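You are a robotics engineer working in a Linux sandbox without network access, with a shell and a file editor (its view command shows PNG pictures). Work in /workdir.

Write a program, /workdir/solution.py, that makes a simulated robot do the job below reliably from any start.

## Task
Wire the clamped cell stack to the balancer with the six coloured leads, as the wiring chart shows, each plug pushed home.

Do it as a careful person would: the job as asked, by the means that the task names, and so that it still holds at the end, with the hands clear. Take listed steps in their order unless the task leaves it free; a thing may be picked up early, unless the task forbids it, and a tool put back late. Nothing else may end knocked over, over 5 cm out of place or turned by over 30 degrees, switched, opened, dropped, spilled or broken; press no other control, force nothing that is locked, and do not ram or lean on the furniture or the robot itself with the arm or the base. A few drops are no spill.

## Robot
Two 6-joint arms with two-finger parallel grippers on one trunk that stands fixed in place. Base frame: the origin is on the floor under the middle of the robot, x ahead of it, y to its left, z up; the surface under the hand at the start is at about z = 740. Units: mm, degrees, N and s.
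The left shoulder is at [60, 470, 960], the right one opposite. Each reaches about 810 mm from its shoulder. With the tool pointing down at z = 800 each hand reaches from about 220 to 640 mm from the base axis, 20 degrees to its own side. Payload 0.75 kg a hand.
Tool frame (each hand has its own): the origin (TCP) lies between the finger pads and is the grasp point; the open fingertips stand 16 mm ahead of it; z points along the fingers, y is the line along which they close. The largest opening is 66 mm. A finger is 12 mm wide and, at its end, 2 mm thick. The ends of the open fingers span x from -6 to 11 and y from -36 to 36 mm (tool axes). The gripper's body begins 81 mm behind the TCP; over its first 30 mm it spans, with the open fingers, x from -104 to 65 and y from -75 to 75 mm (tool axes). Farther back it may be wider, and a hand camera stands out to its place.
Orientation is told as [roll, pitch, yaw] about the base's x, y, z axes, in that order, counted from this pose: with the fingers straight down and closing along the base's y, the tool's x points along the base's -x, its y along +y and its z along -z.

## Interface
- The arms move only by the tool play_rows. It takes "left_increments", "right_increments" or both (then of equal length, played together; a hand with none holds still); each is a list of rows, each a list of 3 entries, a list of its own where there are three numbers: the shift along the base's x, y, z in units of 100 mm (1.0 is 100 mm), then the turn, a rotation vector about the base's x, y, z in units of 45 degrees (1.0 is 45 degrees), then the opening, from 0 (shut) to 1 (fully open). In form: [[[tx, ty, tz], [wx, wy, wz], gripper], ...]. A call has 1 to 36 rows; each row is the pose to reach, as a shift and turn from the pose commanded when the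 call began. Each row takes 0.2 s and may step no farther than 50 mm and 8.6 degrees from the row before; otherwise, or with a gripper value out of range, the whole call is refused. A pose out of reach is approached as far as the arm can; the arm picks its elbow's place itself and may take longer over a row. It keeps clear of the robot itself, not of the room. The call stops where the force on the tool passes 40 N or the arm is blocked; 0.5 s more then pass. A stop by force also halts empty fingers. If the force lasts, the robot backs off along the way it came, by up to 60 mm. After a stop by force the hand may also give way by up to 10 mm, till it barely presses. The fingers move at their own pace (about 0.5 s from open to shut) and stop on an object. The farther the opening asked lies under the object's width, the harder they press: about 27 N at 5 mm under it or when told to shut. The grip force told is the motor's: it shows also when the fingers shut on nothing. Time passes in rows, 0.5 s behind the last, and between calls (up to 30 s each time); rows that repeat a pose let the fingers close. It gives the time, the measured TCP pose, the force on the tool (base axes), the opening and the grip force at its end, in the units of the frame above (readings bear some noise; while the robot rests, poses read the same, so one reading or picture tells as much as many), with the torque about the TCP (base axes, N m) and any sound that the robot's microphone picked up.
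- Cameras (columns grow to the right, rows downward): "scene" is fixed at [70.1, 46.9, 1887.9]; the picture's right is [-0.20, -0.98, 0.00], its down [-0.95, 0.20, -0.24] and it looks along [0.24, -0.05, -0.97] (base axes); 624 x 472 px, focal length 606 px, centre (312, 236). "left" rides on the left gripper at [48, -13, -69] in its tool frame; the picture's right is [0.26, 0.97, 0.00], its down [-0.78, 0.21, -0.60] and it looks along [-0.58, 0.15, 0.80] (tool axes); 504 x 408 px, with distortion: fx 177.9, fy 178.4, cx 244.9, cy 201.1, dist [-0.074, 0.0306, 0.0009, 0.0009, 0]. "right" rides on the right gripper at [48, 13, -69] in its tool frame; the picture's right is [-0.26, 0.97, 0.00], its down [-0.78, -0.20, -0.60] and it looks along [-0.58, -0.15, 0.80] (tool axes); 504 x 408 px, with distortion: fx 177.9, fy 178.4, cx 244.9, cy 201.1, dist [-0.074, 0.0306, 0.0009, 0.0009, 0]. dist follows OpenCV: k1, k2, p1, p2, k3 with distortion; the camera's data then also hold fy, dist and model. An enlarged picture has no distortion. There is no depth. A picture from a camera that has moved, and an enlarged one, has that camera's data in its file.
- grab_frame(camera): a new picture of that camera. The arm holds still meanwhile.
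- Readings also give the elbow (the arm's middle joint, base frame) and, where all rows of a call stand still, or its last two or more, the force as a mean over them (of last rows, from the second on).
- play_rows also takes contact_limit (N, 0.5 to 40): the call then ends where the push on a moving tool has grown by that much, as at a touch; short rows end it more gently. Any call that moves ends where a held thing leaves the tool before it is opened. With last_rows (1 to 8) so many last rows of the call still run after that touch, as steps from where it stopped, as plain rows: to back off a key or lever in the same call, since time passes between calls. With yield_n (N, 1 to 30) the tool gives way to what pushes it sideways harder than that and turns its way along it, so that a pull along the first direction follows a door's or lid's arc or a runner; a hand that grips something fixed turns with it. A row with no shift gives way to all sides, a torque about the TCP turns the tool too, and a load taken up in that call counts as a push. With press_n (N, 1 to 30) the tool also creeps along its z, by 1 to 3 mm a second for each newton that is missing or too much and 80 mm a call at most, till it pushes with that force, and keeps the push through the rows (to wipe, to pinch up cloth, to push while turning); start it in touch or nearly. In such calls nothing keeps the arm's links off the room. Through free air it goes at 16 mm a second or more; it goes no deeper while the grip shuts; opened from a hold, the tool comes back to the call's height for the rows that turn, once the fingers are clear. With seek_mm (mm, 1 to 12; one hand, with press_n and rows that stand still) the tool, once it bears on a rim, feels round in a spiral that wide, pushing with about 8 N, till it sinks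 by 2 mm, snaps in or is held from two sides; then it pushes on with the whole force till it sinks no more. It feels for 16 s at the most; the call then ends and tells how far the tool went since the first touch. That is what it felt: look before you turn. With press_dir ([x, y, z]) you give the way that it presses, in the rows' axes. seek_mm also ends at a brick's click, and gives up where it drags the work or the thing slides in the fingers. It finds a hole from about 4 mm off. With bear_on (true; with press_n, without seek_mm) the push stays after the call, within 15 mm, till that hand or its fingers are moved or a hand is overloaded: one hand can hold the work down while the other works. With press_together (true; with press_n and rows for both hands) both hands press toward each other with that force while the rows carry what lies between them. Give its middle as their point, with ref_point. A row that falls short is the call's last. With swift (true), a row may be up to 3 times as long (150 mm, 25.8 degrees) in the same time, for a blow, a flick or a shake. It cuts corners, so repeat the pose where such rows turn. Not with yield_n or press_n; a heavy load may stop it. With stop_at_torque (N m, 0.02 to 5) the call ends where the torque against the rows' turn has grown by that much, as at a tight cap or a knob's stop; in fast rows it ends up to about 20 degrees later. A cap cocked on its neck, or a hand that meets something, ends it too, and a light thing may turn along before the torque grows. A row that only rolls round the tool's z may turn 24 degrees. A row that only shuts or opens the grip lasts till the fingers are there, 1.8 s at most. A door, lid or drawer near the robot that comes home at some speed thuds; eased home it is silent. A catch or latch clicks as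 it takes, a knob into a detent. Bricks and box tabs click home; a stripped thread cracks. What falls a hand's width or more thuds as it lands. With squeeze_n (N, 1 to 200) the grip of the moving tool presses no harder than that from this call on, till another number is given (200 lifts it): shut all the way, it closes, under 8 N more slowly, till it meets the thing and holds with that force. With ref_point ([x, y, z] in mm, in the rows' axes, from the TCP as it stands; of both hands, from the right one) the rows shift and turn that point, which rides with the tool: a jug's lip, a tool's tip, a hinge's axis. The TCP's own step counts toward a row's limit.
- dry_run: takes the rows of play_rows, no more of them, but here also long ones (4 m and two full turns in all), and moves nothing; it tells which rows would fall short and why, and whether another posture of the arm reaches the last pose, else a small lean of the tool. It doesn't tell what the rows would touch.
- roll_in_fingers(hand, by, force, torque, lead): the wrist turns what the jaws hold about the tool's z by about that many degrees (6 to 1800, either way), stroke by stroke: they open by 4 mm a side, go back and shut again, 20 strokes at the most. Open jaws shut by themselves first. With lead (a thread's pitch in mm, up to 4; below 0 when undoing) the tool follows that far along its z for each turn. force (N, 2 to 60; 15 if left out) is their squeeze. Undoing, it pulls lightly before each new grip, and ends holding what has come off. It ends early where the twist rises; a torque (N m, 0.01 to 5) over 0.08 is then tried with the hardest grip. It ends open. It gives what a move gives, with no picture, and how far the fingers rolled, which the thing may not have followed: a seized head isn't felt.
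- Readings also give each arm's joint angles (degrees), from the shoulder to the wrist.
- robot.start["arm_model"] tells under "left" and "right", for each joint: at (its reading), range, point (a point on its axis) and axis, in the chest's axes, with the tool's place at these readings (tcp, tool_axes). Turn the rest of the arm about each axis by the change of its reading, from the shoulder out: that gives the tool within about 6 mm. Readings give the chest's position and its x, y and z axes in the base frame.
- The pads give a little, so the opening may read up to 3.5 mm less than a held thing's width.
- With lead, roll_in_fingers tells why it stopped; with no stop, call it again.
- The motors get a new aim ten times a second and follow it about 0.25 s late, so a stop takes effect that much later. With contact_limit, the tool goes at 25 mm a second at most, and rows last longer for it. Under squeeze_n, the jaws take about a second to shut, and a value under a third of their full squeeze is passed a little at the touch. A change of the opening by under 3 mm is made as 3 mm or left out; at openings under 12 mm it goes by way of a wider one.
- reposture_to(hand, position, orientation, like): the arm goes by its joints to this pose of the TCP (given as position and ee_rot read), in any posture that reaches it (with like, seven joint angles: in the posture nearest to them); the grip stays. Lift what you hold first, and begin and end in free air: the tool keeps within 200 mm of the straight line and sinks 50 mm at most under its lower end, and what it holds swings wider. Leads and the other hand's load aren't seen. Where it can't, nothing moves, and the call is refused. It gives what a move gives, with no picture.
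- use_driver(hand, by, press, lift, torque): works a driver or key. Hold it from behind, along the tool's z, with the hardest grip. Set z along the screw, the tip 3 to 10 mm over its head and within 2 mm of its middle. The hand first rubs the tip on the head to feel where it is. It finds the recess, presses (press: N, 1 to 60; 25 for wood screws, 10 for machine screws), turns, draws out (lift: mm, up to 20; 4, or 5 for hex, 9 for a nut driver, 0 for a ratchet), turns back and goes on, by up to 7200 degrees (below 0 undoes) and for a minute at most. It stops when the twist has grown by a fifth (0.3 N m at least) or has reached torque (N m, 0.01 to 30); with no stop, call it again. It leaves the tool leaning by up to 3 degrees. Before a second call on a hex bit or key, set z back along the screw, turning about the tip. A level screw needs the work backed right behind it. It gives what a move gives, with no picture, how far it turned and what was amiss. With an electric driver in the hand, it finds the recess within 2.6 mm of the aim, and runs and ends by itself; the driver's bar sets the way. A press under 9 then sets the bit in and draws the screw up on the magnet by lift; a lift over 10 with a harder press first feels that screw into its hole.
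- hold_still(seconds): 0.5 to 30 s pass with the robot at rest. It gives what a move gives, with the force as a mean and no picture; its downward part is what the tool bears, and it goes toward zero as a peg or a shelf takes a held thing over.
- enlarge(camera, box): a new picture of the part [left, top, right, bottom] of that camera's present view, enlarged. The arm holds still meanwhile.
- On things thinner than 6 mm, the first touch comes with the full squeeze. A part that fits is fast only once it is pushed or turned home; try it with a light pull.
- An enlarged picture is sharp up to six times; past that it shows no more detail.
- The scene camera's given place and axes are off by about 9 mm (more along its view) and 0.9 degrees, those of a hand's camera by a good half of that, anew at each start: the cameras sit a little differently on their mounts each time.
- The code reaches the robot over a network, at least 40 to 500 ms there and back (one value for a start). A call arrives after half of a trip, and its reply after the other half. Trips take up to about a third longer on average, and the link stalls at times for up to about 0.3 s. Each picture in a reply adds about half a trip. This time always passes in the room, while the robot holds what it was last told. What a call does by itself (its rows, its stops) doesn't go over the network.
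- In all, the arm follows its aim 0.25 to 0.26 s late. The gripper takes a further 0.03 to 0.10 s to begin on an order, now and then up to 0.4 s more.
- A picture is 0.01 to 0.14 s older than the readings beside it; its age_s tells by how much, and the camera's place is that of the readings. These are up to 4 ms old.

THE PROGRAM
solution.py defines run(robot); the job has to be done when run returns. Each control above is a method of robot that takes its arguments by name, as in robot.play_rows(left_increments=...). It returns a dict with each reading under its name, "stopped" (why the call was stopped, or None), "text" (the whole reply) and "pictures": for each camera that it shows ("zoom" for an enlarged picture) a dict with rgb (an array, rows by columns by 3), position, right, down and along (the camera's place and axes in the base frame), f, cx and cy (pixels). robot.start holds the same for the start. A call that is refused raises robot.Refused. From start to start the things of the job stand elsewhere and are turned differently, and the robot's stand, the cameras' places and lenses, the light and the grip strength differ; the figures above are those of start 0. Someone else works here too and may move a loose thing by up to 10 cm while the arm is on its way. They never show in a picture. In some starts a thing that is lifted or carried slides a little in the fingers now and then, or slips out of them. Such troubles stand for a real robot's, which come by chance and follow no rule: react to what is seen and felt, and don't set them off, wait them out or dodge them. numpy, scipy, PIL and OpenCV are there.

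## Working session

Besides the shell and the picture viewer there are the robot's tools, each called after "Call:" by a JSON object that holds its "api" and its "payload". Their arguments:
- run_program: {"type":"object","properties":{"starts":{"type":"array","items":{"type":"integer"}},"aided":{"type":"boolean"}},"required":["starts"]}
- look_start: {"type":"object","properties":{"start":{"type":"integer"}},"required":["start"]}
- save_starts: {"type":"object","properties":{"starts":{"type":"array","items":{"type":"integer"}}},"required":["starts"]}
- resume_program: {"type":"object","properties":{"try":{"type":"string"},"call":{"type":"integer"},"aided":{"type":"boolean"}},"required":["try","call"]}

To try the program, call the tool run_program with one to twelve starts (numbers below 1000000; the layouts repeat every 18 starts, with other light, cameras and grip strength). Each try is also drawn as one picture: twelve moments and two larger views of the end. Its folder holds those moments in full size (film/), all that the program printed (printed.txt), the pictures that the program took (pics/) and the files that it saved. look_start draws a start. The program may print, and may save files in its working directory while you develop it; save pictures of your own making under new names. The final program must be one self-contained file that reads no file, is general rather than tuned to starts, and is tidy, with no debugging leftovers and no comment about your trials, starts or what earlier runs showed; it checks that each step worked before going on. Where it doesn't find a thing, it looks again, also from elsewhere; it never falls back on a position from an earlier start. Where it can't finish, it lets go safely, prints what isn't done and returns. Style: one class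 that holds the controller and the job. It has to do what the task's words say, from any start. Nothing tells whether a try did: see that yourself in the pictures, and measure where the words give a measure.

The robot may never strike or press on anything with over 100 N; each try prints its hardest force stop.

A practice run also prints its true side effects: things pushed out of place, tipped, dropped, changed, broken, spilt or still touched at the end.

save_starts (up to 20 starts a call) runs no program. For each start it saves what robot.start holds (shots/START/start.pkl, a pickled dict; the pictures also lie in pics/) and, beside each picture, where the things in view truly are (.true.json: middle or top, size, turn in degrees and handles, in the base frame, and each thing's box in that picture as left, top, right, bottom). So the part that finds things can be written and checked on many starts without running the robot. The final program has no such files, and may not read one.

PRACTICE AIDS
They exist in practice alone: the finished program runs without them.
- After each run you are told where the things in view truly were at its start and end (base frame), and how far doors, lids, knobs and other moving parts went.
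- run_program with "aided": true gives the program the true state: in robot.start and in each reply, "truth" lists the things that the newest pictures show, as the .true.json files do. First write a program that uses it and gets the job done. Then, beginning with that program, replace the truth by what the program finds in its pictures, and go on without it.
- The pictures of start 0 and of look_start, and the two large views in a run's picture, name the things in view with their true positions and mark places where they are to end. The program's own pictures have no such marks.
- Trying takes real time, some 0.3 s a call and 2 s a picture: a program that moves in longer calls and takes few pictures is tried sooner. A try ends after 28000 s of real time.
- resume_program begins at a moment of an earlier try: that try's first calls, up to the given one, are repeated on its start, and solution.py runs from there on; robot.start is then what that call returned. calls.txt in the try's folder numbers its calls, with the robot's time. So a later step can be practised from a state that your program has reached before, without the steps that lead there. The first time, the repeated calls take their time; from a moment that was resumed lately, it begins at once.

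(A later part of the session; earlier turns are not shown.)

```bash
cd /workdir && cat src/e_find.py src/f_take.py
```

```text
    # ---- finding the plugs ----

    def loose_count(self, colour):
        return 2 - sum(name in self.plugged for name in WIRING[colour])

    def note_plugs(self, view, middle, size):
        """Updates the lying plugs from what a view shows of the table, in a square around middle."""
        boxes = [apply(self.panel[key], list(itertools.product(*zip((*panel.low, -panel.height), (*panel.high, 0)))))
                 for key, panel in PANELS.items()]
        view.free &= ~silhouette(view, boxes, 1)
        for colour in WIRING:
            found = []
            plane = shift((middle[0], middle[1], self.table + PLUG_HALF))
            for guess in spot_plugs(view, colour, plane, size) if self.loose_count(colour) else ():
                fit = fit_plug(view, colour, guess, (4, 3, 5, 1.2, 1.5, 1.5))
                if fit.body > 0.7 and fit.pin > 0.55 and all(apart(fit.pose, plug.pose) > 9 for plug in found):
                    pose = frame(fit.pose[:3, 2] * [1, 1, 0], Z, fit.pose[:3, 3])
                    found.append(SimpleNamespace(colour=colour, pose=pose, litter=self.litter(view, pose)))
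            for old in self.lying[colour]:
                around = apply(old.pose, [(0, y, z) for y in (-12, 12) for z in (-20, 0, 35)])
                in_sight = visible(view, project(view, around)).all() and np.abs(around - middle)[:, :2].max() < size
                if not in_sight and all(apart(old.pose, plug.pose) > 12 for plug in found):
                    found.append(old)
            self.lying[colour] = found[:self.loose_count(colour)]

    def litter(self, view, pose):
        """Places on the table around a plug, 2 mm apart, where something else lies."""
        places = apply(pose, [(2 - PLUG_HALF, y, z) for y in range(-22, 23, 2) for z in range(-40, 50, 2)])
        pixels = project(view, places)
        scale = view.focal / np.linalg.norm(pose[:3, 3] - view.camera[:3, 3])
        own = silhouette(view, [apply(pose, part) for part in PLUG_PARTS], 2 + scale)
        bare = np.where(own | ~view.free, np.float32(1), view.tint['mat'])
        return places[sample(bare, pixels[None])[0] < 0.4]

    def search(self, colours, places):
        """Looks at the table from above, place by place, till all loose plugs of these colours are known."""
        for place, lean in places:
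            if all(len(self.lying[colour]) >= self.loose_count(colour) for colour in colours):
                return True
            target = np.array([place[0], place[1], self.table])
            hand = 'left' if target[1] > self.panel['stack'][1, 3] else 'right'
            self.park(OTHER[hand])
            view = self.look_from_above(hand, target, 320, 1.9, lean)
            if view:
                self.note_plugs(view, target, 260)
        return all(len(self.lying[colour]) >= self.loose_count(colour) for colour in colours)

    def survey_places(self, side):
        """Places to look at on one side of the table, each with the camera's lean: first plainly, then askew."""
        offsets = {1: ((-70, 300), (-100, 110), (70, 330), (90, 130)),
                   -1: ((-70, -470), (-110, -260), (-130, -60), (70, -470), (110, -130))}[side]
        return [(self.panel['stack'][:2, 3] + offset, np.array(lean))
                for lean in ((0, 0, 0), (-0.4, 0.3 * side, 0)) for offset in offsets]

    # ---- taking a plug ----

    def reach_cost(self, hand, poses, opening, loose=()):
        """How awkward these tool poses are for the arm; infinite where it cannot or must not take them."""
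        cost = 0
        for pose in poses:
            q = backward(hand, pose)
            margin = joint_margin(q)
            gap = self.clearance(hand, q, opening, loose) if margin > 3 else 0
            if gap < 1.5:
                return np.inf
            cost = max(cost, 40 / margin + 12 / gap)
        return cost

    def grasp_cost(self, hand, plug, grip, opening):
        """Cost of a grasp on the table, by the arm's posture and by what lies in the fingers' way."""
        pose = plug.pose @ grip
        others = [other.pose for plugs in self.lying.values() for other in plugs if other is not plug]
        cost = self.reach_cost(hand, (pose, pose @ shift(-HOVER * Z)), opening, others)
        for height, weight in ((3, 2.0), (11, 0.4)):
            x, y, z = apply(inverse(pose), plug.litter.reshape(-1, 3) + height * Z).T
            back = np.maximum(17.5 - z, 0)
            cost += weight * np.sum((z < 19) & (np.abs(y) < opening / 2 + 4) & (x > -4 - 0.4 * back) & (x < 9.5 + 0.2 * back))
        return cost + sum(10 + 30 * (np.linalg.norm(turn_between(pose, missed)) < 12)
                          for missed in self.misses if apart(pose, missed) < 20)

    def ways(self, colour):
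        """All ways to set about a plug on the table, the cheapest first.

        A grip that cannot insert costs more. The last resort is to straddle the pin, so as to make room.
        """
        ways = []
        for hand in SIDE:
            grips = [(abs(station) / 2 + 44 - lean, grip_pose(lean, station, 4))
                     for lean, station in itertools.product((44, 40), (0, 3, -4))]
            grips = [(cost + self.insertion(hand, socket_of(colour, hand), inverse(grip))[0], grip) for cost, grip in grips]
            grips += [(45 + abs(station) / 2, grip_pose(lean, station - 3 * facing, 4.5, facing))
                      for lean, station, facing in itertools.product((0, -25, 25, 40), (0, -8, 8), (1, -1))]
            ways += [SimpleNamespace(hand=hand, cost=cost + 24 / (opening - 16), grip=grip, opening=opening)
                     for (cost, grip), opening in itertools.product(grips, (28, 22, 19))]
            ways += [SimpleNamespace(hand=hand, cost=68 + lean / 5, grip=grip_pose(-lean * facing, 31, 4.5, facing), opening=9)
                     for lean, facing in itertools.product((1, 25), (1, -1))]
        return sorted(ways, key=lambda way: way.cost)

    def plan(self, plugs, ways, limit=np.inf):
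        """The cheapest of these ways for one of these plugs, or None."""
        best = None
        for way, plug in itertools.product(ways, plugs):
            if way.cost >= limit:
                break
            cost = way.cost + self.grasp_cost(way.hand, plug, way.grip, way.opening)
            if cost < limit:
                best, limit = SimpleNamespace(**{**vars(way), 'cost': cost, 'plug': plug}), cost
        return best

    def aim(self, plan, ways):
        """Hovers over the planned plug and plans anew from close by; None if that plan no longer holds."""
        hand, colour = plan.hand, plan.plug.colour
        self.park(OTHER[hand])
        for _ in range(3):
            hover, known = plan.plug.pose @ plan.grip @ shift(-HOVER * Z), plan.plug
            self.opening[hand] = plan.opening
            if not self.go(hand, hover):
                break
            self.note_plugs(self.look(hand, apply(known.pose, 4 * Z), 2), known.pose[:3, 3], 130)
            self.lying[colour] = [plug for plug in self.lying[colour] if plug is not known]
            near = [plug for plug in self.lying[colour] if apart(plug.pose, known.pose) < 12]
            plan = self.plan(near[:1], [way for way in ways if way.hand == hand])
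            if plan is None:
                break
            wanted = plan.plug.pose @ plan.grip @ shift(-HOVER * Z)
            if apart(hover, wanted) < 22 and np.linalg.norm(turn_between(hover, wanted)) < 15:
                return plan
        self.misses.append(hover @ shift(HOVER * Z))
        return None

    def descend(self, hand, pose):
        """Goes from hovering to a grasp pose; tells whether the way was free."""
        return (self.settle(hand, pose @ shift(-(HOVER - 12) * Z), 2)
                and self.approach(hand, 14 * Z, apply(pose, 14 * Z), pose[:3, 2], (24, 12, 5, 0), 1.0))

    def make_room(self, hand, pose):
        """Opens the fingers wide around a plug's pin, so that they push aside what lies against the plug."""
        if self.descend(hand, pose):
            self.set_opening(hand, 56)
        self.step(hand, -HOVER * pose[:3, 2], speed=15)

    def shut_on(self, hand, colour, plug, grip, spare=0):
        """Shuts the fingers on a plug in that pose; tells whether they met its body and at most spare besides."""
        opening = self.opening[hand]
        self.set_opening(hand, 0)
        self.felt_nothing = self.reading[hand + '_opening'] < BODY_WIDTH / 2
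        if -1.6 < self.reading[hand + '_opening'] - BODY_WIDTH < 1.6 + spare:
            self.held[hand] = SimpleNamespace(colour=colour, pose=inverse(grip))
            self.held[hand].pose[[0, 2], 3] = (inverse(self.tool(hand)) @ plug)[[0, 2], 3]
        else:
            self.set_opening(hand, opening)
        return self.holds(hand)

    def grasp(self, hand, colour, plug, grip, spare=0):
        """From hovering, takes hold of a plug that is in that pose; tells whether the hand has it."""
        if not (self.descend(hand, plug @ grip) and self.shut_on(hand, colour, plug, grip, spare)):
            self.step(hand, -HOVER * (plug @ grip)[:3, 2], speed=15)
        return self.holds(hand)

    def pick(self, plan):
        """Takes the plug from the table and lifts it; tells whether the hand has it.

        A plug that keeps proving too wide lies on its edge and is taken across its corners.
        """
        hand, plug = plan.hand, plan.plug
        spare = 5.5 * (sum(apart(missed, plug.pose) < 25 for missed in self.misses) > 1)
        self.opening[hand] = plan.opening
        self.misses.append(plug.pose @ plan.grip)
        if plan.opening < BODY_WIDTH:
            self.make_room(hand, plug.pose @ plan.grip)
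            self.lying[plug.colour] = []
        elif self.grasp(hand, plug.colour, plug.pose, plan.grip, spare):
            self.lying[plug.colour] = []
            self.step(hand, 70 * Z, speed=12)
            self.check_hold(hand)
        return self.holds(hand)

    def holds(self, hand):
        """Whether the fingers still have some part of the lead between them."""
        if self.reading[hand + '_opening'] < 1:
            self.held[hand] = None
        return self.held[hand] is not None

    def check_hold(self, hand, view=None):
        """Sees how the plug sits in the fingers now; tells whether that could be made out."""
        load = self.held[hand]
        if self.holds(hand):
            view = view or self.look(hand, apply(self.tool(hand) @ load.pose, 12 * Z), 3)
            for reach in (0.4, 1, 2.5):
                fit = fit_plug(view, load.colour, view.tool @ load.pose, (1.2, 6, 1, 4, 0.7, 4), reach)
                if fit.pin > 0.55 and fit.match > 0.45 and fit.body * fit.match > 0.23:
                    load.pose = inverse(view.tool) @ fit.pose
                    return True
        return False

    def let_go(self, hand, opening, distance=HOVER):
        """Opens the fingers and draws them back."""
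        self.held[hand] = None
        self.set_opening(hand, opening)
        self.step(hand, -distance * self.tool(hand)[:3, 2], speed=12)

    # ---- taking the plug that hangs from the other hand ----

    def hoist_postures(self, hand, end):
        """Ways to hold a lead up so that its far plug hangs at that point, as (cost, joint angles), the best first.

        An upright plug is tipped with its tail toward the other arm, where its cable already is.
        """
        load, here, options = self.held[hand], self.joints(hand), []
        outward, upright = bearing(end - shoulder(hand)), (self.tool(hand) @ load.pose)[2, 2] < -0.8
        for yaw, pitch, roll in itertools.product(range(-45, 46, 15), (-0.9, -0.5, -0.2, 0.1, 0.4), range(-120, 121, 20)):
            pose = frame(heading(outward + yaw) + pitch * Z, -Z, (0, 0, 0)) @ spin(2, roll)
            plug = pose @ load.pose
            if -0.8 < plug[2, 2] < 0.3:
                cable = hanging_cable(plug)
                q = backward(hand, shift(end - cable[-1]) @ pose)
                if joint_margin(q) > 4 and cable_gap(hand, pose, cable) > 10:
                    wrong_way = 20 * upright * max(0.6 - plug[1, 2] * SIDE[hand], 0)
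                    options.append((60 / joint_margin(q) + 3 * abs(plug[2, 2]) + np.abs(q - here).max() / 40 + wrong_way, q))
        return sorted(options, key=lambda option: option[0])

    def hoist_path(self, hand, postures, through=()):
        """Path to the best of these postures on which the hanging cable keeps off the hand."""
        paths = []
        for cost, q in postures[:12]:
            path = self.path_through(hand, [*through, q])
            poses = [forward(hand, q) for q in path[3::2]]
            gaps = [cable_gap(hand, pose, hanging_cable(pose @ self.held[hand].pose)) for pose in poses]
            rises = [-(pose @ self.held[hand].pose)[2, 2] for pose in [self.tool(hand)] + poses]
            paths.append((cost - min(gaps + [0]) + 50 * max(max(rises) - max(rises[0], 0.8), 0), path))
        return min(paths, key=lambda option: option[0], default=(0, [self.joints(hand)]))[1]

    def level_posture(self, hand, point):
        """Cost and joint angles that hold the plug at a point, its cable rising clear of the hand."""
        options = [(np.inf, None)]
        for rise, yaw in itertools.product((90, 70, 50, 30, 10), range(-60, 61, 15)):
            ahead, c, s = heading(bearing(point - shoulder(hand)) + yaw), np.cos(np.radians(rise)), np.sin(np.radians(rise))
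            pose = frame(-c * ahead - s * Z, c * Z - s * ahead, point) @ inverse(self.held[hand].pose)
            cost = self.reach_cost(hand, [pose], 45)
            if cost < np.inf:
                cost += (90 - rise) / 20 + abs(yaw) / 30 + np.abs(backward(hand, pose) - self.joints(hand)).max() / 60
                options.append((cost, backward(hand, pose)))
        return min(options, key=lambda option: option[0])

    def catch_pose(self, hand, plug, avoid=()):
        """Cost and pose, with x toward the hand, of a hanging plug as that hand had best take it."""
        options, tail = [(np.inf, None)], apply(plug, PLUG_TAIL * Z)
        for yaw in range(-75, 76, 15):
            pose = frame(plug[:3, 2], heading(bearing(shoulder(hand) - plug[:3, 3]) + yaw), plug[:3, 3])
            grasp = pose @ AIR_GRIP
            cost = self.reach_cost(hand, [grasp @ shift(-d * Z) for d in (-5, HOVER + 20)], 45)
            if cost < np.inf:
                cost += max(2 - cable_gap(hand, grasp, [tail, tail + 400 * Z]), 0) / 1.5 + abs(yaw) / 40
                askew = abs((pose[:3, 0] @ plug[:3, 0]) * (pose[:3, 0] @ plug[:3, 1]))
                cost += 6 * askew + 60 * max(askew - 0.35, 0)
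                cost += sum(60 * max(other[:3, 0] @ pose[:3, 0] - 0.6, 0) for other in avoid)
                options.append((cost + np.linalg.norm(turn_between(self.tool(hand), grasp)) / 15, pose))
        return min(options, key=lambda option: option[0])

    def meeting_point(self, holder, tilt=0):
        """Where a lead's end can hang for the other hand to take, with the holder's postures for it.

        tilt allows for a plug that points toward the other arm, which then has to reach farther.
        """
        options = []
        for ahead, side, height in itertools.product((95, 130), range(-50, 151, 50), (220, 250, 280)):
            end = np.array([self.panel['stack'][0, 3] - ahead, side * SIDE[holder], self.table + height])
            plug = frame(tilt * heading(bearing(shoulder(OTHER[holder]) - end)) - Z, X, end)
            postures = self.hoist_postures(holder, end)
            if postures:
                cost = postures[0][0] + min(self.catch_pose(OTHER[holder], plug)[0], 50)
                options.append((cost + ahead / 8 - height / 30 + 3 * (height < 250), end, postures))
        return min(options, key=lambda option: option[0], default=(0, end, []))[1:]

    def hoist(self, hand, over):
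        """Lifts the held lead clear of the table, over that point; tells whether the hand still has it."""
        for height in (200, 170, 130, 80):
            postures = self.hoist_postures(hand, np.r_[over[:2], self.table + height])
            if postures:
                self.follow({hand: self.hoist_path(hand, postures, [self.raised(hand, self.joints(hand), self.table + 220)])}, 25)
                break
        return self.holds(hand)

    def offer(self, hand, tilt):
        """Holds the hanging lead where the other hand can take its end."""
        self.park(OTHER[hand])
        self.follow({hand: self.hoist_path(hand, self.meeting_point(hand, tilt)[1])}, 20)

    def spot_hanging(self, hand, sides):
        """Looks for the hanging plug from a new side, with the lead first lifted for a picture of the background."""
        holder = OTHER[hand]
        load, low = self.held[holder], self.joints(holder)
        guess = frame(-Z, X, hanging_cable(self.tool(holder) @ load.pose)[-1])
        side = self.catch_pose(hand, guess, sides)[1]
        if side is None:
            return None
        sides.append(side)
        self.follow({holder: self.path_through(holder, [self.raised(holder, low, self.tool(holder)[2, 3] + 80)])}, 20)
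        self.opening[hand] = 45
        self.travel(hand, backward(hand, side @ AIR_GRIP @ shift(-(HOVER + 60) * Z)))
        self.wait(1)
        background = self.look(hand, guess[:3, 3], 1.8)
        self.follow({holder: self.path_through(holder, [low])}, 10)
        self.wait(2)
        view = self.look(hand, guess[:3, 3], 1.8)
        drop_background(view, background)
        return find_hanging_plug(view, load.colour, guess, 110)

    def take_hanging(self, hand, plug):
        """Closes in on a hanging plug that was seen in that pose and takes it; tells whether the hand has it well.

        Where the plug comes to sit in the fingers tells how its distance was misjudged, for the next grasp.
        """
        colour, missed, error = self.held[OTHER[hand]].colour, [], np.zeros(3)
        for _ in range(10):
            goal = None if plug is None else self.catch_pose(hand, plug, missed[-1:])[1]
            if goal is None or not self.holds(OTHER[hand]):
                break
            goal = goal @ shift(error)
            hover = goal @ AIR_GRIP @ shift(-HOVER * Z)
            if apart(hover, self.tool(hand)) > 14 or np.linalg.norm(turn_between(hover, self.tool(hand))) > 8:
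                self.go(hand, hover, 8)
            elif self.grasp(hand, colour, goal, AIR_GRIP):
                seen = self.check_hold(hand)
                if seen:
                    error += (AIR_GRIP @ self.held[hand].pose)[:3, 3] * [0.3, 0, 0.3]
                if (seen and self.well_held(hand)) or not self.holds(OTHER[hand]):
                    return True
                self.let_go(hand, 45)
                self.wait(3)
            else:
                missed.append(goal)
            plug = find_hanging_plug(self.look(hand, plug[:3, 3], 2.4), colour, plug, 50)
        return False

    def face_cable(self, hand):
        """Draws back with the caught plug's tail tipped away from the hand, so that the cable cannot get round it."""
        load, back = self.held[hand], unit(self.tool(hand)[:3, 2] * [-1, -1, 0])
        middle = apply(self.tool(hand), load.pose[:3, 3]) + 30 * Z
        for distance, lean in itertools.product((80, 40, 0), (0.35, 0.2, 0)):
            pose = frame(lean * back - Z, back, middle + distance * back) @ inverse(load.pose)
            if self.reach_cost(hand, [pose], 45) < np.inf:
                self.follow({hand: self.path_through(hand, [backward(hand, pose)])}, TETHERED_SPEED)
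                break

    def catch(self, hand):
        """Takes the plug that hangs from the other hand; tells whether this hand has it."""
        for tilt in (0, 0.8):
            sides = []
            if self.holds(OTHER[hand]):
                self.offer(OTHER[hand], tilt)
            for _ in range(3):
                self.check_time()
                if self.holds(OTHER[hand]) and self.take_hanging(hand, self.spot_hanging(hand, sides)):
                    self.face_cable(hand)
                    return True
        return False

    def resting_poses(self, hand, places):
        """Tool poses that set the held plug down at one of these places from the stack, the best first."""
        others, options = [plug.pose for plugs in self.lying.values() for plug in plugs], []
        for place, azimuth, lean, roll in itertools.product(places, range(120, 241, 30), (0, 0.45, 0.95), (0, 180)):
            pose = frame(lean * heading(azimuth) - Z, heading(azimuth + roll), (0, 0, 0))
            plug = pose @ self.held[hand].pose
            lowest = np.r_[apply(plug, [PLUG_TAIL * Z, PLUG_TIP * Z]) - PLUG_HALF * Z, apply(pose, FINGER[:, :3])][:, 2].min()
            pose[:3, 3] = *(self.panel['stack'][:2, 3] + place), self.table + 8 - lowest
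            cost = self.reach_cost(hand, (pose, shift(HOVER * Z) @ pose), 28, others) + 10 * abs(plug[2, 2]) + 4 * plug[0, 2]
            options.append((cost + sum(max(90 - apart(pose, other), 0) / 10 for other in others), pose))
        return [pose for cost, pose in sorted(options, key=lambda option: option[0]) if cost < np.inf]

    def lay_down(self, hand):
        """Lays the held lead on the hand's side of the table, or before the panels if its other end is plugged in."""
        self.park(OTHER[hand])
        tethered = self.loose_count(self.held[hand].colour) < 2
        places = itertools.product((-130, -90), (0, 60, 200, 260)) if tethered else itertools.product((-60, 0), (290, 360, 430))
        poses = self.resting_poses(hand, [(x, y * SIDE[hand] - 100) for x, y in places])
        if poses and not tethered:
            self.hoist(hand, poses[0][:3, 3] + 130 * X)
        for pose in poses[:3]:
            if self.go(hand, shift(HOVER * Z) @ pose, speed=TETHERED_SPEED if tethered else 20):
                self.step(hand, -HOVER * Z, contact_limit=10)
                break
        self.let_go(hand, 28)
        self.back_out(hand)
        self.park(hand)
```

```bash
cd /workdir && cat src/g_insert.py src/h_job.py
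```

```text
    # ---- inserting ----

    def insertion(self, hand, socket, held, avoid=(), azimuths=range(0, 360, 15)):
        """Cost and pose of the best way to stand a plug, held like that, in a socket."""
        foot, best, spheres = self.socket(socket), (np.inf, None), hand_spheres(hand, BODY_WIDTH + 8)
        others = [self.socket(name) for name in self.plugged]
        for azimuth in azimuths:
            home = frame(-Z, heading(azimuth), foot + PLUG_FACE * Z)
            tool = home @ inverse(held)
            cost = self.reach_cost(hand, (tool, shift(HOVER * Z) @ tool), BODY_WIDTH + 8)
            if cost < best[0]:
                eye, centres = apply(tool, self.mount[hand][:3, 3]) + 28 * Z, apply(tool, spheres[:, :3])
                for other in others:
                    cost += 12 * (segment_distance(other + np.outer((10, 25, 40), Z), eye, foot).min() < 17)
                    cost += 0.25 * max(15 - (segment_distance(centres, other, other + 90 * Z) - spheres[:, 3]).min(), 0)
                cost += abs(backward(hand, tool)[3]) / 15 + sum(20 * (tried[:3, 0] @ home[:3, 0] > 0.9) for tried in avoid)
                if cost < best[0]:
                    best = cost, home
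        return best

    def well_held(self, hand, slack=0):
        """Whether the plug sits in the fingers so that they can push it home or, with some slack, at least thread it."""
        load = self.held[hand]
        grip = inverse(load.pose)
        corner = apply(grip, (-2, 0, 17.5))
        return (grip[2, 0] > 0 and grip[2, 2] > 0.6 - 0.08 * slack and -16 - 3 * slack < corner[0] < 2 * slack - 2.7
                and abs(corner[2] + 3) < 8 + 2 * slack and abs(self.reading[hand + '_opening'] - BODY_WIDTH) < 2 + slack / 3
                and self.insertion(hand, socket_of(load.colour, hand), load.pose)[1] is not None)

    def find_mouth(self, view, socket):
        """Where a view shows a socket's mouth, or None."""
        key, point = SOCKETS[socket]
        panel = self.panel[key]
        for reach in (4, 1.5):
            middle = fit_disc(view, panel, point, reach)
            if middle is None:
                return None
            panel = panel @ shift(middle - point)
        return locate_disc(view, apply(panel, point))

    def sight_socket(self, hand, socket, guess):
        """Looks at the held plug and the socket together; gives the socket's mouth, or the guess where it is hidden."""
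        view = self.look(hand, (guess + 2 * apply(self.tool(hand) @ self.held[hand].pose, 10 * Z)) / 3, 2.7)
        self.check_hold(hand, view)
        mouth = self.find_mouth(view, socket)
        return guess if mouth is None else mouth

    def tip(self, hand):
        return apply(self.tool(hand) @ self.held[hand].pose, PLUG_TIP * Z)

    def lower(self, hand, mouth, heights, tolerance):
        return self.approach(hand, apply(self.held[hand].pose, PLUG_TIP * Z), mouth, -Z, heights, tolerance)

    def come_over(self, hand, socket, pose):
        """Brings the held plug to a tool pose over its socket; tells whether it got there.

        To the balancer's near row it comes from the near side, so that the slack falls clear of the other row.
        """
        x, y, _ = SOCKETS[socket][1]
        if hand == 'right' and x < 0:
            for distance in (90, 60, 30):
                aside = shift((-min(distance, 90 - y), 0, 90)) @ pose
                if self.reach_cost(hand, [aside], BODY_WIDTH + 8) < np.inf:
                    if not (self.travel(hand, backward(hand, aside), TETHERED_SPEED)
                            and self.follow({hand: self.path_through(hand, [backward(hand, pose)])}, TETHERED_SPEED)):
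                        return False
                    break
        return self.go(hand, pose, 4, TETHERED_SPEED) and self.holds(hand)

    def align(self, hand, socket, home, guess, heights):
        """Stands the held plug upright over its socket and lowers its tip through these heights; gives the mouth."""
        mouth = self.sight_socket(hand, socket, guess)
        self.settle(hand, frame(-Z, home[:3, 0], mouth + (PLUG_TIP + heights[0]) * Z) @ inverse(self.held[hand].pose), 1)
        self.lower(hand, mouth + heading(bearing(shoulder(hand) - mouth)), heights[1:], 1.5)
        return mouth

    def sweep(self, hand, home, width, drop):
        """Circles the pin low over the socket, wider and wider, to be rid of cables that would get under the plug.

        It ends on a stroke toward the hand, so that a pin that drags leaves the plug tipped the harmless way.
        """
        radii = np.minimum(np.arange(5, width + 12), width)
        angles = bearing(home[:3, 0]) + 30 * (np.arange(len(radii)) - len(radii) + 1)
        places = [radius * heading(angle) - drop * min(radius / 9, 1) * Z for radius, angle in zip(radii, angles)]
        places += [places[-1], places[-1] + (3 + drop) * Z, places[-1] / 2 + (3 + drop) * Z, 3 * Z]
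        self.play({hand: [(place, np.zeros(3)) for place in places]})
        return self.holds(hand)

    def thread(self, hand, socket, home):
        """Sets the held plug's pin into the socket's mouth; gives that mouth, or None if the pin did not go in.

        After a failure at this socket it first sweeps: for cables in the air, and then for those that lie there.
        A push makes the soft arm slide away from its shoulder, so the pin lands a little short and circles there.
        """
        if not self.come_over(hand, socket, shift(HOVER * Z) @ home @ inverse(self.held[hand].pose)):
            return None
        mouth, failures = self.align(hand, socket, home, self.socket(socket), (32, 22, 15, 10, 7)), len(self.failed[socket])
        if failures and self.sweep(hand, home, *((14, 0) if failures % 3 == 1 else (24, 4.5))):
            mouth = self.align(hand, socket, home, mouth, (12, 9, 7))
        if not self.holds(hand):
            return None
        short = heading(bearing(shoulder(hand) - mouth))
        mouth = self.sight_socket(hand, socket, mouth)
        if not self.well_held(hand, 3) or (self.tool(hand) @ self.held[hand].pose)[2, 2] > -0.99:
            return None
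        self.lower(hand, mouth + 1.3 * short, (4, 2.5), 0.6)
        self.step(hand, -4 * Z, speed=2.5)
        middle = 1.5 * short
        for attempt in range(5):
            circle = [(middle + 3 * heading(angle), np.zeros(3)) for angle in range(0, 721, 45)]
            self.play({hand: circle + [(middle, np.zeros(3))]}, press_n=5, press_dir=[0, 0, -1])
            if not self.holds(hand):
                break
            if mouth[2] - self.tip(hand)[2] > 5:
                return mouth
            if attempt % 2:
                mouth = self.sight_socket(hand, socket, mouth)
            middle = np.clip(1.5 * (mouth - self.tip(hand)), -5, 5) * [1, 1, 0]
        return None

    def press(self, hand, force, rows):
        """Pushes straight down (or pulls up, with a force below 0), giving way sideways."""
        self.play({hand: [STILL] * rows}, press_n=abs(force), press_dir=[0, 0, -float(np.sign(force))], yield_n=1)

    def rock(self, hand, force, mouth, upright, sway=0):
        """Like press, while the plug rocks about the socket's mouth and the upright tool pose, so that it cannot bind.

        sway widens the rocking about the line along which the fingers close.
        """
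        pose = self.tool(hand)
        back = 1.3 * np.clip(turn_between(pose, upright), -5, 5) * [1, 1, 0]
        rounds = [2.5 * heading(45 * k) + sway * (heading(45 * k) @ pose[:3, 1]) * pose[:3, 1] for k in range(1, 17)]
        turns = [min(k / 3, 1) * (back + turn) for k, turn in enumerate(rounds, 1)] + [back] * 2
        self.play({hand: [(np.zeros(3), turn) for turn in turns]}, press_n=abs(force), yield_n=1,
                  press_dir=[0, 0, -float(np.sign(force))], ref_point=[float(v) for v in mouth - pose[:3, 3]])

    def press_home(self, hand, mouth, forces):
        """Pushes the threaded plug down, harder and harder, till it snaps in or the fingers slide along it."""
        self.press(hand, 12, 5)
        if self.holds(hand):
            tilt = np.degrees(np.cross((self.tool(hand) @ self.held[hand].pose)[:3, 2], -Z))
            upright = nudge(np.r_[tilt / 2, 0, 0, 0]) @ self.tool(hand)
            for count, force in enumerate(forces):
                if self.holds(hand) and not self.snapped and mouth[2] - self.tip(hand)[2] < PLUG_TIP - PLUG_FACE + 3:
                    self.rock(hand, force, mouth, upright, min(1.5 * count, 3))
        self.press(hand, 1, 8)

    def draw_out(self, hand, socket):
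        """Pulls the held plug up till it is clear of the socket; tells whether it is."""
        mouth, upright = self.socket(socket), self.tool(hand)
        for force in (10, 14, 18, 22):
            if self.holds(hand) and self.tip(hand)[2] < mouth[2] + 5:
                self.rock(hand, -force, mouth, upright)
        return self.holds(hand) and self.tip(hand)[2] > mouth[2] + 5

    def release(self, hand):
        """Lets go of a plug that stands in its socket and takes the hand out of the way."""
        self.let_go(hand, 22, 25)
        self.back_out(hand)
        self.park(hand)

    def grip_anew(self, hand, plug, gap):
        """Moves the open fingers to their place on a plug that stands that far above its seat, and shuts them."""
        pose, self.held[hand] = shift(gap * Z) @ plug.pose, None
        return (all(self.settle(hand, pose @ AIR_GRIP, tolerance) for tolerance in (1, 2))
                and self.shut_on(hand, plug.colour, pose, AIR_GRIP))

    def seat(self, hand, socket, plug):
        """Pushes the threaded plug home; tells whether it was heard and seen to be there. If not, it is gripped anew."""
        mouth, failures = apply(plug.pose, PLUG_FACE * Z), len(self.failed[socket])
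        if not self.well_held(hand, 0.3):
            gap = self.tip(hand)[2] - apply(plug.pose, PLUG_TIP * Z)[2]
            self.set_opening(hand, 22)
            self.grip_anew(hand, plug, gap)
        if self.holds(hand):
            self.press_home(hand, mouth, (15, 18, 18, 21, 24)[:3 + failures // 2])
        self.set_opening(hand, 22)
        gap = self.seat_gap(self.look(hand, plug.pose[:3, 3], 2.7), socket, plug)
        plug.trusted = self.snapped and (gap is None or gap < 1.5 + 0.15 * failures)
        if not plug.trusted:
            self.grip_anew(hand, plug, 5 if gap is None else gap)
        return plug.trusted

    def connect(self, hand):
        """Brings the held plug home in its socket and lets it go; tells whether it stands there now.

        Every third attempt comes from a new side.
        """
        colour = self.held[hand].colour
        socket = socket_of(colour, hand)
        for attempt in range(6):
            self.check_time()
            if not (self.ready(hand, 3) if attempt else self.well_held(hand, 3)):
                break
            home = self.insertion(hand, socket, self.held[hand].pose, self.failed[socket][2::3][-1:])[1]
            self.snapped = False
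            mouth = self.thread(hand, socket, home)
            if mouth is not None:
                plug = SimpleNamespace(colour=colour, pose=rigid(home[:3, :3], mouth + PLUG_FACE * Z), pushed=False)
                if self.seat(hand, socket, plug) or not self.draw_out(hand, socket):
                    self.plugged[socket] = plug
                    self.release(hand)
                    if plug.trusted or not self.unplug(hand, socket):
                        return True
            self.failed[socket].append(home)
            self.step(hand, max(self.socket(socket)[2] + 100 - self.tool(hand)[2, 3], 0) * Z, speed=TETHERED_SPEED)
        return False

    # ---- checking and mending ----

    def seat_gap(self, view, socket, plug):
        """How far a view shows a plug above its seat, or None where it does not show it."""
        mouth = self.find_mouth(view, socket)
        if mouth is None:
            return None
        fits = [fit_plug(view, plug.colour, rigid(plug.pose[:3, :3], mouth + (PLUG_FACE + gap) * Z), (1, 1, 6, 0.2, 0.2, 3))
                for gap in (0, 5, 10)]
        fit = max(fits, key=lambda fit: fit.body * fit.match)
        gap = fit.pose[2, 3] - PLUG_FACE - mouth[2]
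        return gap if fit.body > 0.38 and fit.match > 0.6 and -2.5 < gap < 14 else None

    def inspect(self, hand):
        """Looks at this hand's panel from several sides; gives the gap under each plug, or None if it was not seen."""
        gaps = {socket_of(colour, hand): [] for colour in WIRING if socket_of(colour, hand) in self.plugged}
        target = self.panel['stack' if hand == 'left' else 'balancer'][:3, 3] + PLUG_FACE * Z
        self.park(OTHER[hand])
        for azimuth in (115, 150, 200, 70, 240):
            view = self.look_from_above(hand, target, 310, 4.5, heading(azimuth * SIDE[hand]))
            for socket, seen in gaps.items():
                gap = view and self.seat_gap(view, socket, self.plugged[socket])
                if gap is not None:
                    seen.append(gap)
        return {socket: np.median(seen) if seen else None for socket, seen in gaps.items()}

    def regrip(self, hand, socket, gap=0, spare=0):
        """Takes hold again of a plug in its socket, or feels that the socket is empty; tells whether the hand has it."""
        plug, missed, empty = self.plugged[socket], [], 0
        faces = bearing(plug.pose[:3, 0]) + np.add.outer((0, 90, 180, 270), (0, -15, 15)).ravel()
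        if not self.holds(OTHER[hand]):
            self.park(OTHER[hand])
        for opening in (22, 28, 22):
            del self.plugged[socket]
            home = self.insertion(hand, socket, inverse(AIR_GRIP), missed[1:], faces)[1]
            self.plugged[socket] = plug
            if home is None:
                break
            pose = rigid(home[:3, :3], plug.pose[:3, 3] + gap * Z)
            self.opening[hand], self.felt_nothing = opening, False
            if self.go(hand, pose @ AIR_GRIP @ shift(-HOVER * Z)) and self.grasp(hand, plug.colour, pose, AIR_GRIP, spare):
                plug.pose[:3, :3] = home[:3, :3]
                return True
            missed.append(home)
            empty += self.felt_nothing
            self.back_out(hand)
        if empty > 1:
            del self.plugged[socket]
        return False

    def unplug(self, hand, socket):
        """Takes a plug out of its socket again, so that it can be put in anew; tells whether the socket is empty."""
        if self.regrip(hand, socket):
            if self.draw_out(hand, socket):
                del self.plugged[socket]
                self.step(hand, HOVER * Z, speed=TETHERED_SPEED)
            else:
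                self.release(hand)
        return socket not in self.plugged

    def mend(self, hand):
        """Inspects this hand's panel; tells whether all was well.

        A plug that stands out, or is unseen and in doubt, gets another push. If it still stands out, it is put in anew.
        """
        well = True
        for socket, gap in self.inspect(hand).items():
            self.check_time()
            plug = self.plugged.get(socket)
            if plug and not plug.pushed and (not plug.trusted if gap is None else gap > 1 + 0.4 * plug.trusted):
                if self.regrip(hand, socket, gap or 0, 5):
                    self.snapped, plug.pushed = False, True
                    self.press_home(hand, self.socket(socket), (15, 18))
                    self.release(hand)
                well = False
            elif plug and gap is not None and gap > 1.6:
                self.unplug(hand, socket)
                self.wire(plug.colour)
                well = False
        self.park(hand)
        return well

    # ---- the job ----

    def refind(self, colour, last):
        """Looks for the loose plugs of a lead: where one was last, then all over the table."""
        side = 1 if last[1] > self.panel['stack'][1, 3] else -1
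        return self.search([colour], [(last, np.zeros(3))] + self.survey_places(side) + self.survey_places(-side))

    def fetch(self, colour):
        """Takes the lead up by one of its plugs; tells whether a hand has it."""
        ways, last = self.ways(colour), self.panel['stack'][:3, 3]
        for _ in range(8):
            if not self.lying[colour]:
                self.refind(colour, last)
            plan = self.plan(self.lying[colour], ways)
            if plan is None:
                return False
            last = plan.plug.pose[:3, 3]
            plan = self.aim(plan, ways)
            if plan and self.pick(plan) and self.hoist(plan.hand, apply(plan.plug.pose, -100 * Z)):
                return True
        return False

    def stand_by(self):
        """Brings the held plugs high up on their own sides, so that the cable hangs clear of the panels."""
        goals = {hand: self.level_posture(hand, self.panel['stack'][:3, 3] + (-60, 175 * SIDE[hand] - 105, 210))[1]
                 for hand in SIDE if self.holds(hand)}
        self.follow({hand: self.path_through(hand, [q]) for hand, q in goals.items() if q is not None}, TETHERED_SPEED)
        return self.holds('left') and self.holds('right')

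    def change_over(self, hand):
        """The other hand takes over holding the lead up, while this one lowers its plug and lets it hang."""
        other = OTHER[hand]
        if self.holds(hand) and self.holds(other) and self.stand_by():
            end, postures = self.meeting_point(other)
            low = self.level_posture(hand, end + 20 * Z + 40 * unit((shoulder(hand) - end) * [1, 1, 0]))[1]
            paths = {other: self.hoist_path(other, postures), hand: self.path_through(hand, [] if low is None else [low])}
            if self.follow(paths, TETHERED_SPEED) or self.holds(other):
                self.let_go(hand, 45)

    def start_over(self, colour, hand):
        """Unplugs the end of a lead that is in and holds the lead up by it, so that its other end can be taken anew."""
        socket = socket_of(colour, hand)
        self.stand_by()
        if self.unplug(hand, socket) and self.holds(hand):
            if self.holds(OTHER[hand]):
                self.change_over(OTHER[hand])
            else:
                self.hoist(hand, self.socket(socket) - 70 * X)

    def ready(self, hand, slack=0.5):
        return self.check_hold(hand) and self.well_held(hand, slack)

    def wire(self, colour):
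        """Takes the next step for a lead, again and again, till both its ends are in."""
        for _ in range(20):
            holders = [hand for hand in SIDE if self.holds(hand)]
            done = [hand for hand in SIDE if socket_of(colour, hand) in self.plugged]
            if len(done) == 2:
                break
            self.check_time()
            if done:
                hand, other = OTHER[done[0]], done[0]
                if not (self.holds(hand) and self.connect(hand)):
                    self.start_over(colour, other)
            elif not holders:
                if not self.fetch(colour):
                    break
            elif len(holders) == 1:
                if not self.catch(OTHER[holders[0]]) and self.holds(holders[0]):
                    self.lay_down(holders[0])
            elif self.stand_by():
                unfit = [hand for hand in SIDE if not self.ready(hand)]
                if unfit:
                    self.change_over(unfit[0])
                elif not self.connect('left'):
                    self.change_over('left')
        self.empty_hands()

    def empty_hands(self):
        """Lays down what the hands still hold and takes them out of the way."""
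        if self.holds('left') and self.holds('right'):
            self.change_over('right')
        for hand in SIDE:
            if self.holds(hand):
                self.lay_down(hand)
        for hand in SIDE:
            self.park(hand)

    def work(self):
        """Wires all leads and checks their seats, in as many rounds as it takes; tells whether all is well."""
        self.calibrate()
        self.search(WIRING, self.survey_places(1)[:2] + self.survey_places(-1)[:3])
        for _ in range(6):
            for colour in WIRING:
                self.wire(colour)
            if all([self.mend(hand) for hand in SIDE]) and len(self.plugged) == len(SOCKETS):
                return True
        return False

    def give_up(self):
        """Lays down what the hands hold or, where an arm cannot move, only opens them."""
        try:
            self.empty_hands()
        except (RuntimeError, self.robot.Refused):
            self.robot.play_rows(**{hand + '_increments': [[[0, 0, 0], [0, 0, 0], 1]] for hand in SIDE})

    def run(self):
        try:
            if self.work():
                print('All six leads are wired as the chart shows and were seen to sit home.')
                return
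        except (RuntimeError, self.robot.Refused) as error:
            print('Stopped:', error)
            self.give_up()
        print('Not done:', ', '.join(name for name in SOCKETS if name not in self.plugged) or 'a plug may not be home')
```

```bash
cd /workdir && cat src/dev.py src/x10.py mk2.sh m47.py
```

```text
# ======== development hooks (not part of the final program) ========
import pickle, time, os, traceback
np.set_printoptions(precision=2, suppress=True, linewidth=220)
OUT = open('out.txt', 'w'); LOG = []; CALLS = [0]
def P(*a): print(*a, file=OUT, flush=True)
STATE = ('opening', 'offsets', 'mount', 'panel', 'table', 'lying', 'plugged', 'held')
class Spy:
    def __init__(s, robot): s._r = robot; s.start = robot.start; s.Refused = robot.Refused; s.truth = robot.start.get('truth'); s.n = 0
    def __getattr__(s, k):
        f = getattr(s._r, k)
        def g(**kw):
            r = f(**kw); s.n += 1; s.truth = r.get('truth') or s.truth; s.last = r
            with open('calls.pkl', 'ab') as fh: pickle.dump((s.n, k, kw, {a: b for a, b in r.items() if a not in ('pictures',)}), fh)
            if r.get('stopped'): P('   [%d] STOP' % s.n, r['stopped'][:110])
            for l in r.get('text', '').split('\n'):
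                if 'heard' in l: P('   [%d]' % s.n, l)
            if (r.get('stopped') or 'pop' in r.get('text', '')) and getattr(Spy, 'w', None) and Spy.shots < 14 and len(Spy.w.panel) == 2:
                Spy.shots += 1; overview(Spy.w, 'stop')
            return r
        return g
Spy.shots = 0
_look = Wirer.look
def look(self, hand, target, zoom):
    import sys
    v = _look(self, hand, target, zoom)
    d = {k: x for k, x in vars(v).items() if k not in ('tint', 'light', 'smooth')}; d['image'] = v.image.astype(np.uint8); d['free'] = np.packbits(v.free); d['n'] = self.robot.n
    d['tag'] = sys._getframe(1).f_code.co_name + '<' + sys._getframe(2).f_code.co_name; d['truth'] = self.robot.truth; d['target'] = np.array(target)
    d['state'] = pickle.dumps({k: v for k, v in vars(self).items() if k not in ('robot', 'reading', 'lens')}); d['tools'] = {h: self.tool(h) for h in SIDE}
    d['open'] = self.reading[hand + '_opening']
    with open('views.pkl', 'ab') as f: pickle.dump(d, f)
    v.n = self.robot.n
    return v
Wirer.look = look
def mark(w, name):
    P('MARK', name, 'call', w.robot.n, 't', w.reading['time_s'])
    pickle.dump({k: v for k, v in vars(w).items() if k not in ('robot', 'reading')}, open('state_%d.pkl' % w.robot.n, 'wb'))
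def resume(robot, path):
    spy = Spy(robot); w = Wirer.__new__(Wirer); w.robot = spy
    vars(w).update(pickle.load(open('/workdir/runs/' + path, 'rb')))
    spy.n = int(path.split('state_')[1][:-4])
    w.reading = spy.hold_still(seconds=0.5)
    return w
def resume_view(robot, run, n):
    import glob
    spy = Spy(robot); w = Wirer.__new__(Wirer); w.robot = spy
    vars(w).update(pickle.load(open(sorted(glob.glob('/workdir/runs/%s/state_*.pkl' % run))[0], 'rb')))
    with open('/workdir/runs/%s/views.pkl' % run, 'rb') as f:
        while True:
            d = pickle.load(f)
            if d['n'] >= n: break
    vars(w).update(pickle.loads(d['state'])); spy.n = n
    vars(w).setdefault('tried', {s: [] for s in SOCKETS})
    w.reading = spy.hold_still(seconds=0.5)
    return w
def say(w, h, tag=''):
    T = w.tool(h); r = w.reading
    P('  [%d]' % w.robot.n, tag, 't', r['time_s'], T[:3, 3], 'F', r[h + '_force'], 'op', r[h + '_opening'], r[h + '_gripper_force'], 'q', w.joints(h).round(0))
def trace(name, fmt=None):
    f = getattr(Wirer, name)
    def g(self, *a, **k):
        n0 = self.robot.n; t0 = time.process_time(); r = f(self, *a, **k)
        try: txt = fmt(self, a, r) if fmt else ''
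        except Exception as e: txt = 'fmt ' + repr(e)
        P('[%d-%d] %s%s -> %s %s' % (n0, self.robot.n, name, [x for x in a if isinstance(x, str)], r if isinstance(r, (bool, str, np.bool_, type(None))) else '*', txt))
        return r
    setattr(Wirer, name, g)
def lean_of(G): return np.degrees(np.arctan2(G[2, 2], -G[0, 2]))
def showplan(w, p): return p and 'c%.0f %s op%d lean%.0f st%.0f at %s az%.0f lit%d' % (p.cost, p.hand, p.opening, lean_of(p.grip), apply(p.grip, (-2, 0, 17.5))[2], (p.plug.pose[:3, 3] - w.panel['stack'][:3, 3]).round(0), bearing(p.plug.pose[:3, 2]), len(p.plug.litter))
def showhold(w, h):
    L = w.held[h]
    if not L: return 'empty'
    G = inverse(L.pose); return 'lean%.1f corner%s yaw%.1f roll%.1f op%.1f' % (lean_of(G), apply(G, (-2, 0, 17.5)).round(1), np.degrees(L.pose[1, 2]), np.degrees(L.pose[1, 0]), w.reading[h + '_opening'])
trace('aim', lambda w, a, r: showplan(w, r))
trace('close_on', lambda w, a, r: 'op %.1f miss %s' % (w.reading[a[0] + '_opening'], (inverse(a[1]) @ w.tool(a[0]))[:3, 3].round(1)))
trace('approach', lambda w, a, r: 'err %s' % (apply(w.tool(a[0]), a[1]) - a[2]).round(1))
trace('check_hold', lambda w, a, r: showhold(w, a[0]))
trace('sight_socket', lambda w, a, r: '%s %s tip-m %s' % ('HIDDEN' if r is a[2] else '', (r - w.socket(a[1])).round(1), (w.tip(a[0]) - r).round(1)))
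_thread = Wirer.thread
def thread(w, h, s, home, sweep):
    n0 = w.robot.n; r = _thread(w, h, s, home, sweep)
    if w.holds(h): P('[%d-%d] thread' % (n0, w.robot.n), s, r is not None, 'az%.0f q%s tip %s tilt %s' % (bearing(home[:3, 0]), w.joints(h).round(0), (w.tip(h) - w.socket(s)).round(1), np.degrees((w.tool(h) @ w.held[h].pose)[:2, 2]).round(1)), showhold(w, h)[:32])
    return r
Wirer.thread = thread
trace('press_home', lambda w, a, r: '%s z %.1f' % (w.snapped, (w.tip(a[0]) - a[1])[2])); trace('sweep'); trace('face_cable')
trace('rock', lambda w, a, r: '%s z %.1f' % (a[1], (w.tip(a[0]) - a[2])[2]))
trace('back_out', lambda w, a, r: 'z %.0f tool_z %s' % (w.tool(a[0])[2, 3] - w.table, w.tool(a[0])[:3, 2]))
trace('inspect', lambda w, a, r: str({k: v and round(float(v), 1) for k, v in r.items()}))
trace('regrip'); trace('mend'); trace('make_room'); trace('stays_home', lambda w, a, r: 'gap %s' % GAP[0])
GAP = [None]; _sg = Wirer.seat_gap
def seat_gap(w, view, s, plug):
    r = _sg(w, view, s, plug); GAP[0] = r and round(float(r), 1); return r
Wirer.seat_gap = seat_gap
TIME_LIMIT = 2300
trace('meeting_point', lambda w, a, r: str((r[0] - w.panel['stack'][:3, 3]).round(0)))
for n in ('hoist', 'catch', 'wire', 'fetch', 'connect', 'change_over', 'unplug', 'lay_down', 'draw_out', 'offer', 'refind'): trace(n)
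_flp = find_hanging_plug
def find_hanging_plug(view, colour, guess, size):
    r = _flp(view, colour, guess, size)
    P('    [%d] hanging%d' % (view.n, size), None if r is None else '%s tilt %.0f' % ((r[:3, 3] - guess[:3, 3]).round(0), np.degrees(np.arccos(-r[2, 2]))))
    return r
def overview(w, tag):
    v = w.robot.enlarge(camera='scene', box=box_of(w))['pictures']['zoom']['rgb']
    cv2.imwrite('ov_%04d_%s.png' % (w.robot.n, tag), v[..., ::-1])
def box_of(w):
    p = w.scene
    c = apply(inverse(frame(p['along'], p['right'], p['position'])), w.panel['stack'][:3, 3] + (0, -100, -20))
    u = np.array([p['cx'], p['cy']]) + p['f'] * c[:2] / c[2]; h = np.array([150, 113.])
    return [float(x) for x in np.r_[u - h, u + h]]

def report(w, tag):
    overview(w, tag); out = []
    plugs = [t for t in w.robot.truth or [] if 'plug' in t['name']]
    for c, ends in WIRING.items():
        for s in ends:
            d = [np.array(t['centre']) - w.socket(s) - 15 * Z for t in plugs if c in t['name']]
            d = min(d, key=np.linalg.norm) if d else None
            out.append('%s:%s' % (s, '?' if d is None else '%.0f' % d[2] if np.hypot(*d[:2]) < 12 else '-'))
    P('TRUE', tag, 'call', w.robot.n, 't', w.reading['time_s'], ' '.join(out)); return ' '.join(out)
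def run(robot):
    try: main(robot)
    except Exception as e:
        P(traceback.format_exc()); print('CRASH', repr(e)[:150])
_wire = Wirer.wire
def wire(w, c):
    n = w.robot.n; _wire(w, c)
    if w.robot.n > n: overview(w, c); P('DONE', c, w.robot.n, 't', w.reading['time_s'], [s for s in WIRING[c] if s in w.plugged])
Wirer.wire = wire
def main(robot):
    w = Spy.w = Wirer(Spy(robot)); w.scene = robot.start['pictures']['scene']
    w.run(); overview(w, 'end')
#!/bin/bash
cd /workdir/src; cat [a-h]_*.py dev.py "$@" > ../solution.py; python3 -m py_compile ../solution.py
from m34 import *
class Fake:
    Refused=ValueError
    def __init__(s,w,r): s.w=w; s.start={'time_s':0}; s.r=dict(r)
    def play_rows(s,**kw):
        for h in SIDE:
            rows=kw.get(h+'_increments')
            if rows:
                assert 1<=len(rows)<=36
                P=np.array([[0,0,0]]+[r[0] for r in rows])*100; T=np.array([[0,0,0]]+[r[1] for r in rows])*45
                assert np.linalg.norm(np.diff(P,axis=0),axis=1).max()<=50 and np.linalg.norm(np.diff(T,axis=0),axis=1).max()<=8.6
                pose=forward(h,s.w.read_joints(h)); pose=rigid(Rotation.from_rotvec(T[-1],degrees=True).as_matrix()@pose[:3,:3],pose[:3,3]+P[-1])
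                q=backward(h,pose); s.r=dict(s.r); s.r[h+'_position']=list(pose[:3,3]); s.r[h+'_ee_rot']=list(Rotation.from_matrix(pose[:3,:3]@np.diag([-1.,1,-1])).as_euler('xyz',degrees=True)); s.r[h+'_joint angles']=list(np.insert(q,2,0)); s.r[h+'_opening']=max(rows[-1][2]*66,12 if s.w.held[h] else 0)
        s.r['text']='snap' if kw.get('press_n',0)>14 else ''; s.r['stopped']=None
        return s.r
C=calls('039_start106'); v=some('039_start106',[356])[0]; w=prep(v); w.reading=C[355][2]; w.robot=Fake(w,w.reading)
w.misjudged={(h,c):np.zeros(3) for h in SIDE for c in WIRING}; w.misses=[]
w.note_plugs(v,w.lying['red'][0].pose[:3,3],130); print(len(w.lying['red']))
ways=w.ways('red'); p=w.plan(w.lying['red'],ways); print(p.cost,p.hand,p.opening,apply(p.grip,[(-2,0,17.5),(7.5,0,17.5)]))
print(w.pick(p), w.lying['red'], w.opening)
# insertion with ideal vision
v=some('039_start106',[120])[0]; w=prep(v); C=calls('039_start106'); n=max(k for k in C if k<=v.n and C[k][0]=='play_rows'); w.reading=C[n][2]; w.robot=Fake(w,w.reading); print(w.held.keys(), [bool(x) for x in w.held.values()], w.plugged.keys())
w.sight_socket=lambda h,s,g: w.socket(s); w.check_hold=lambda h,v=None: True; w.look=lambda *a: None; w.seat_gap=lambda *a: 3.0
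for h in SIDE:
    w.held[h]=SimpleNamespace(colour='blue',pose=inverse(AIR_GRIP)); w.robot.r[h+'_opening']=12; w.reading[h+'_opening']=12; w.opening[h]=0
    s=socket_of('blue',h); home=w.insertion(h,s,w.held[h].pose)[1]
    print(h, w.well_held(h), w.thread(h,s,home,True), w.tip(h)-w.socket(s), w.stays_home(h,s,None,1.5))
w.robot.r['time_s']=10; w.check_time(); w.give_up(); print('ok', w.held)
```

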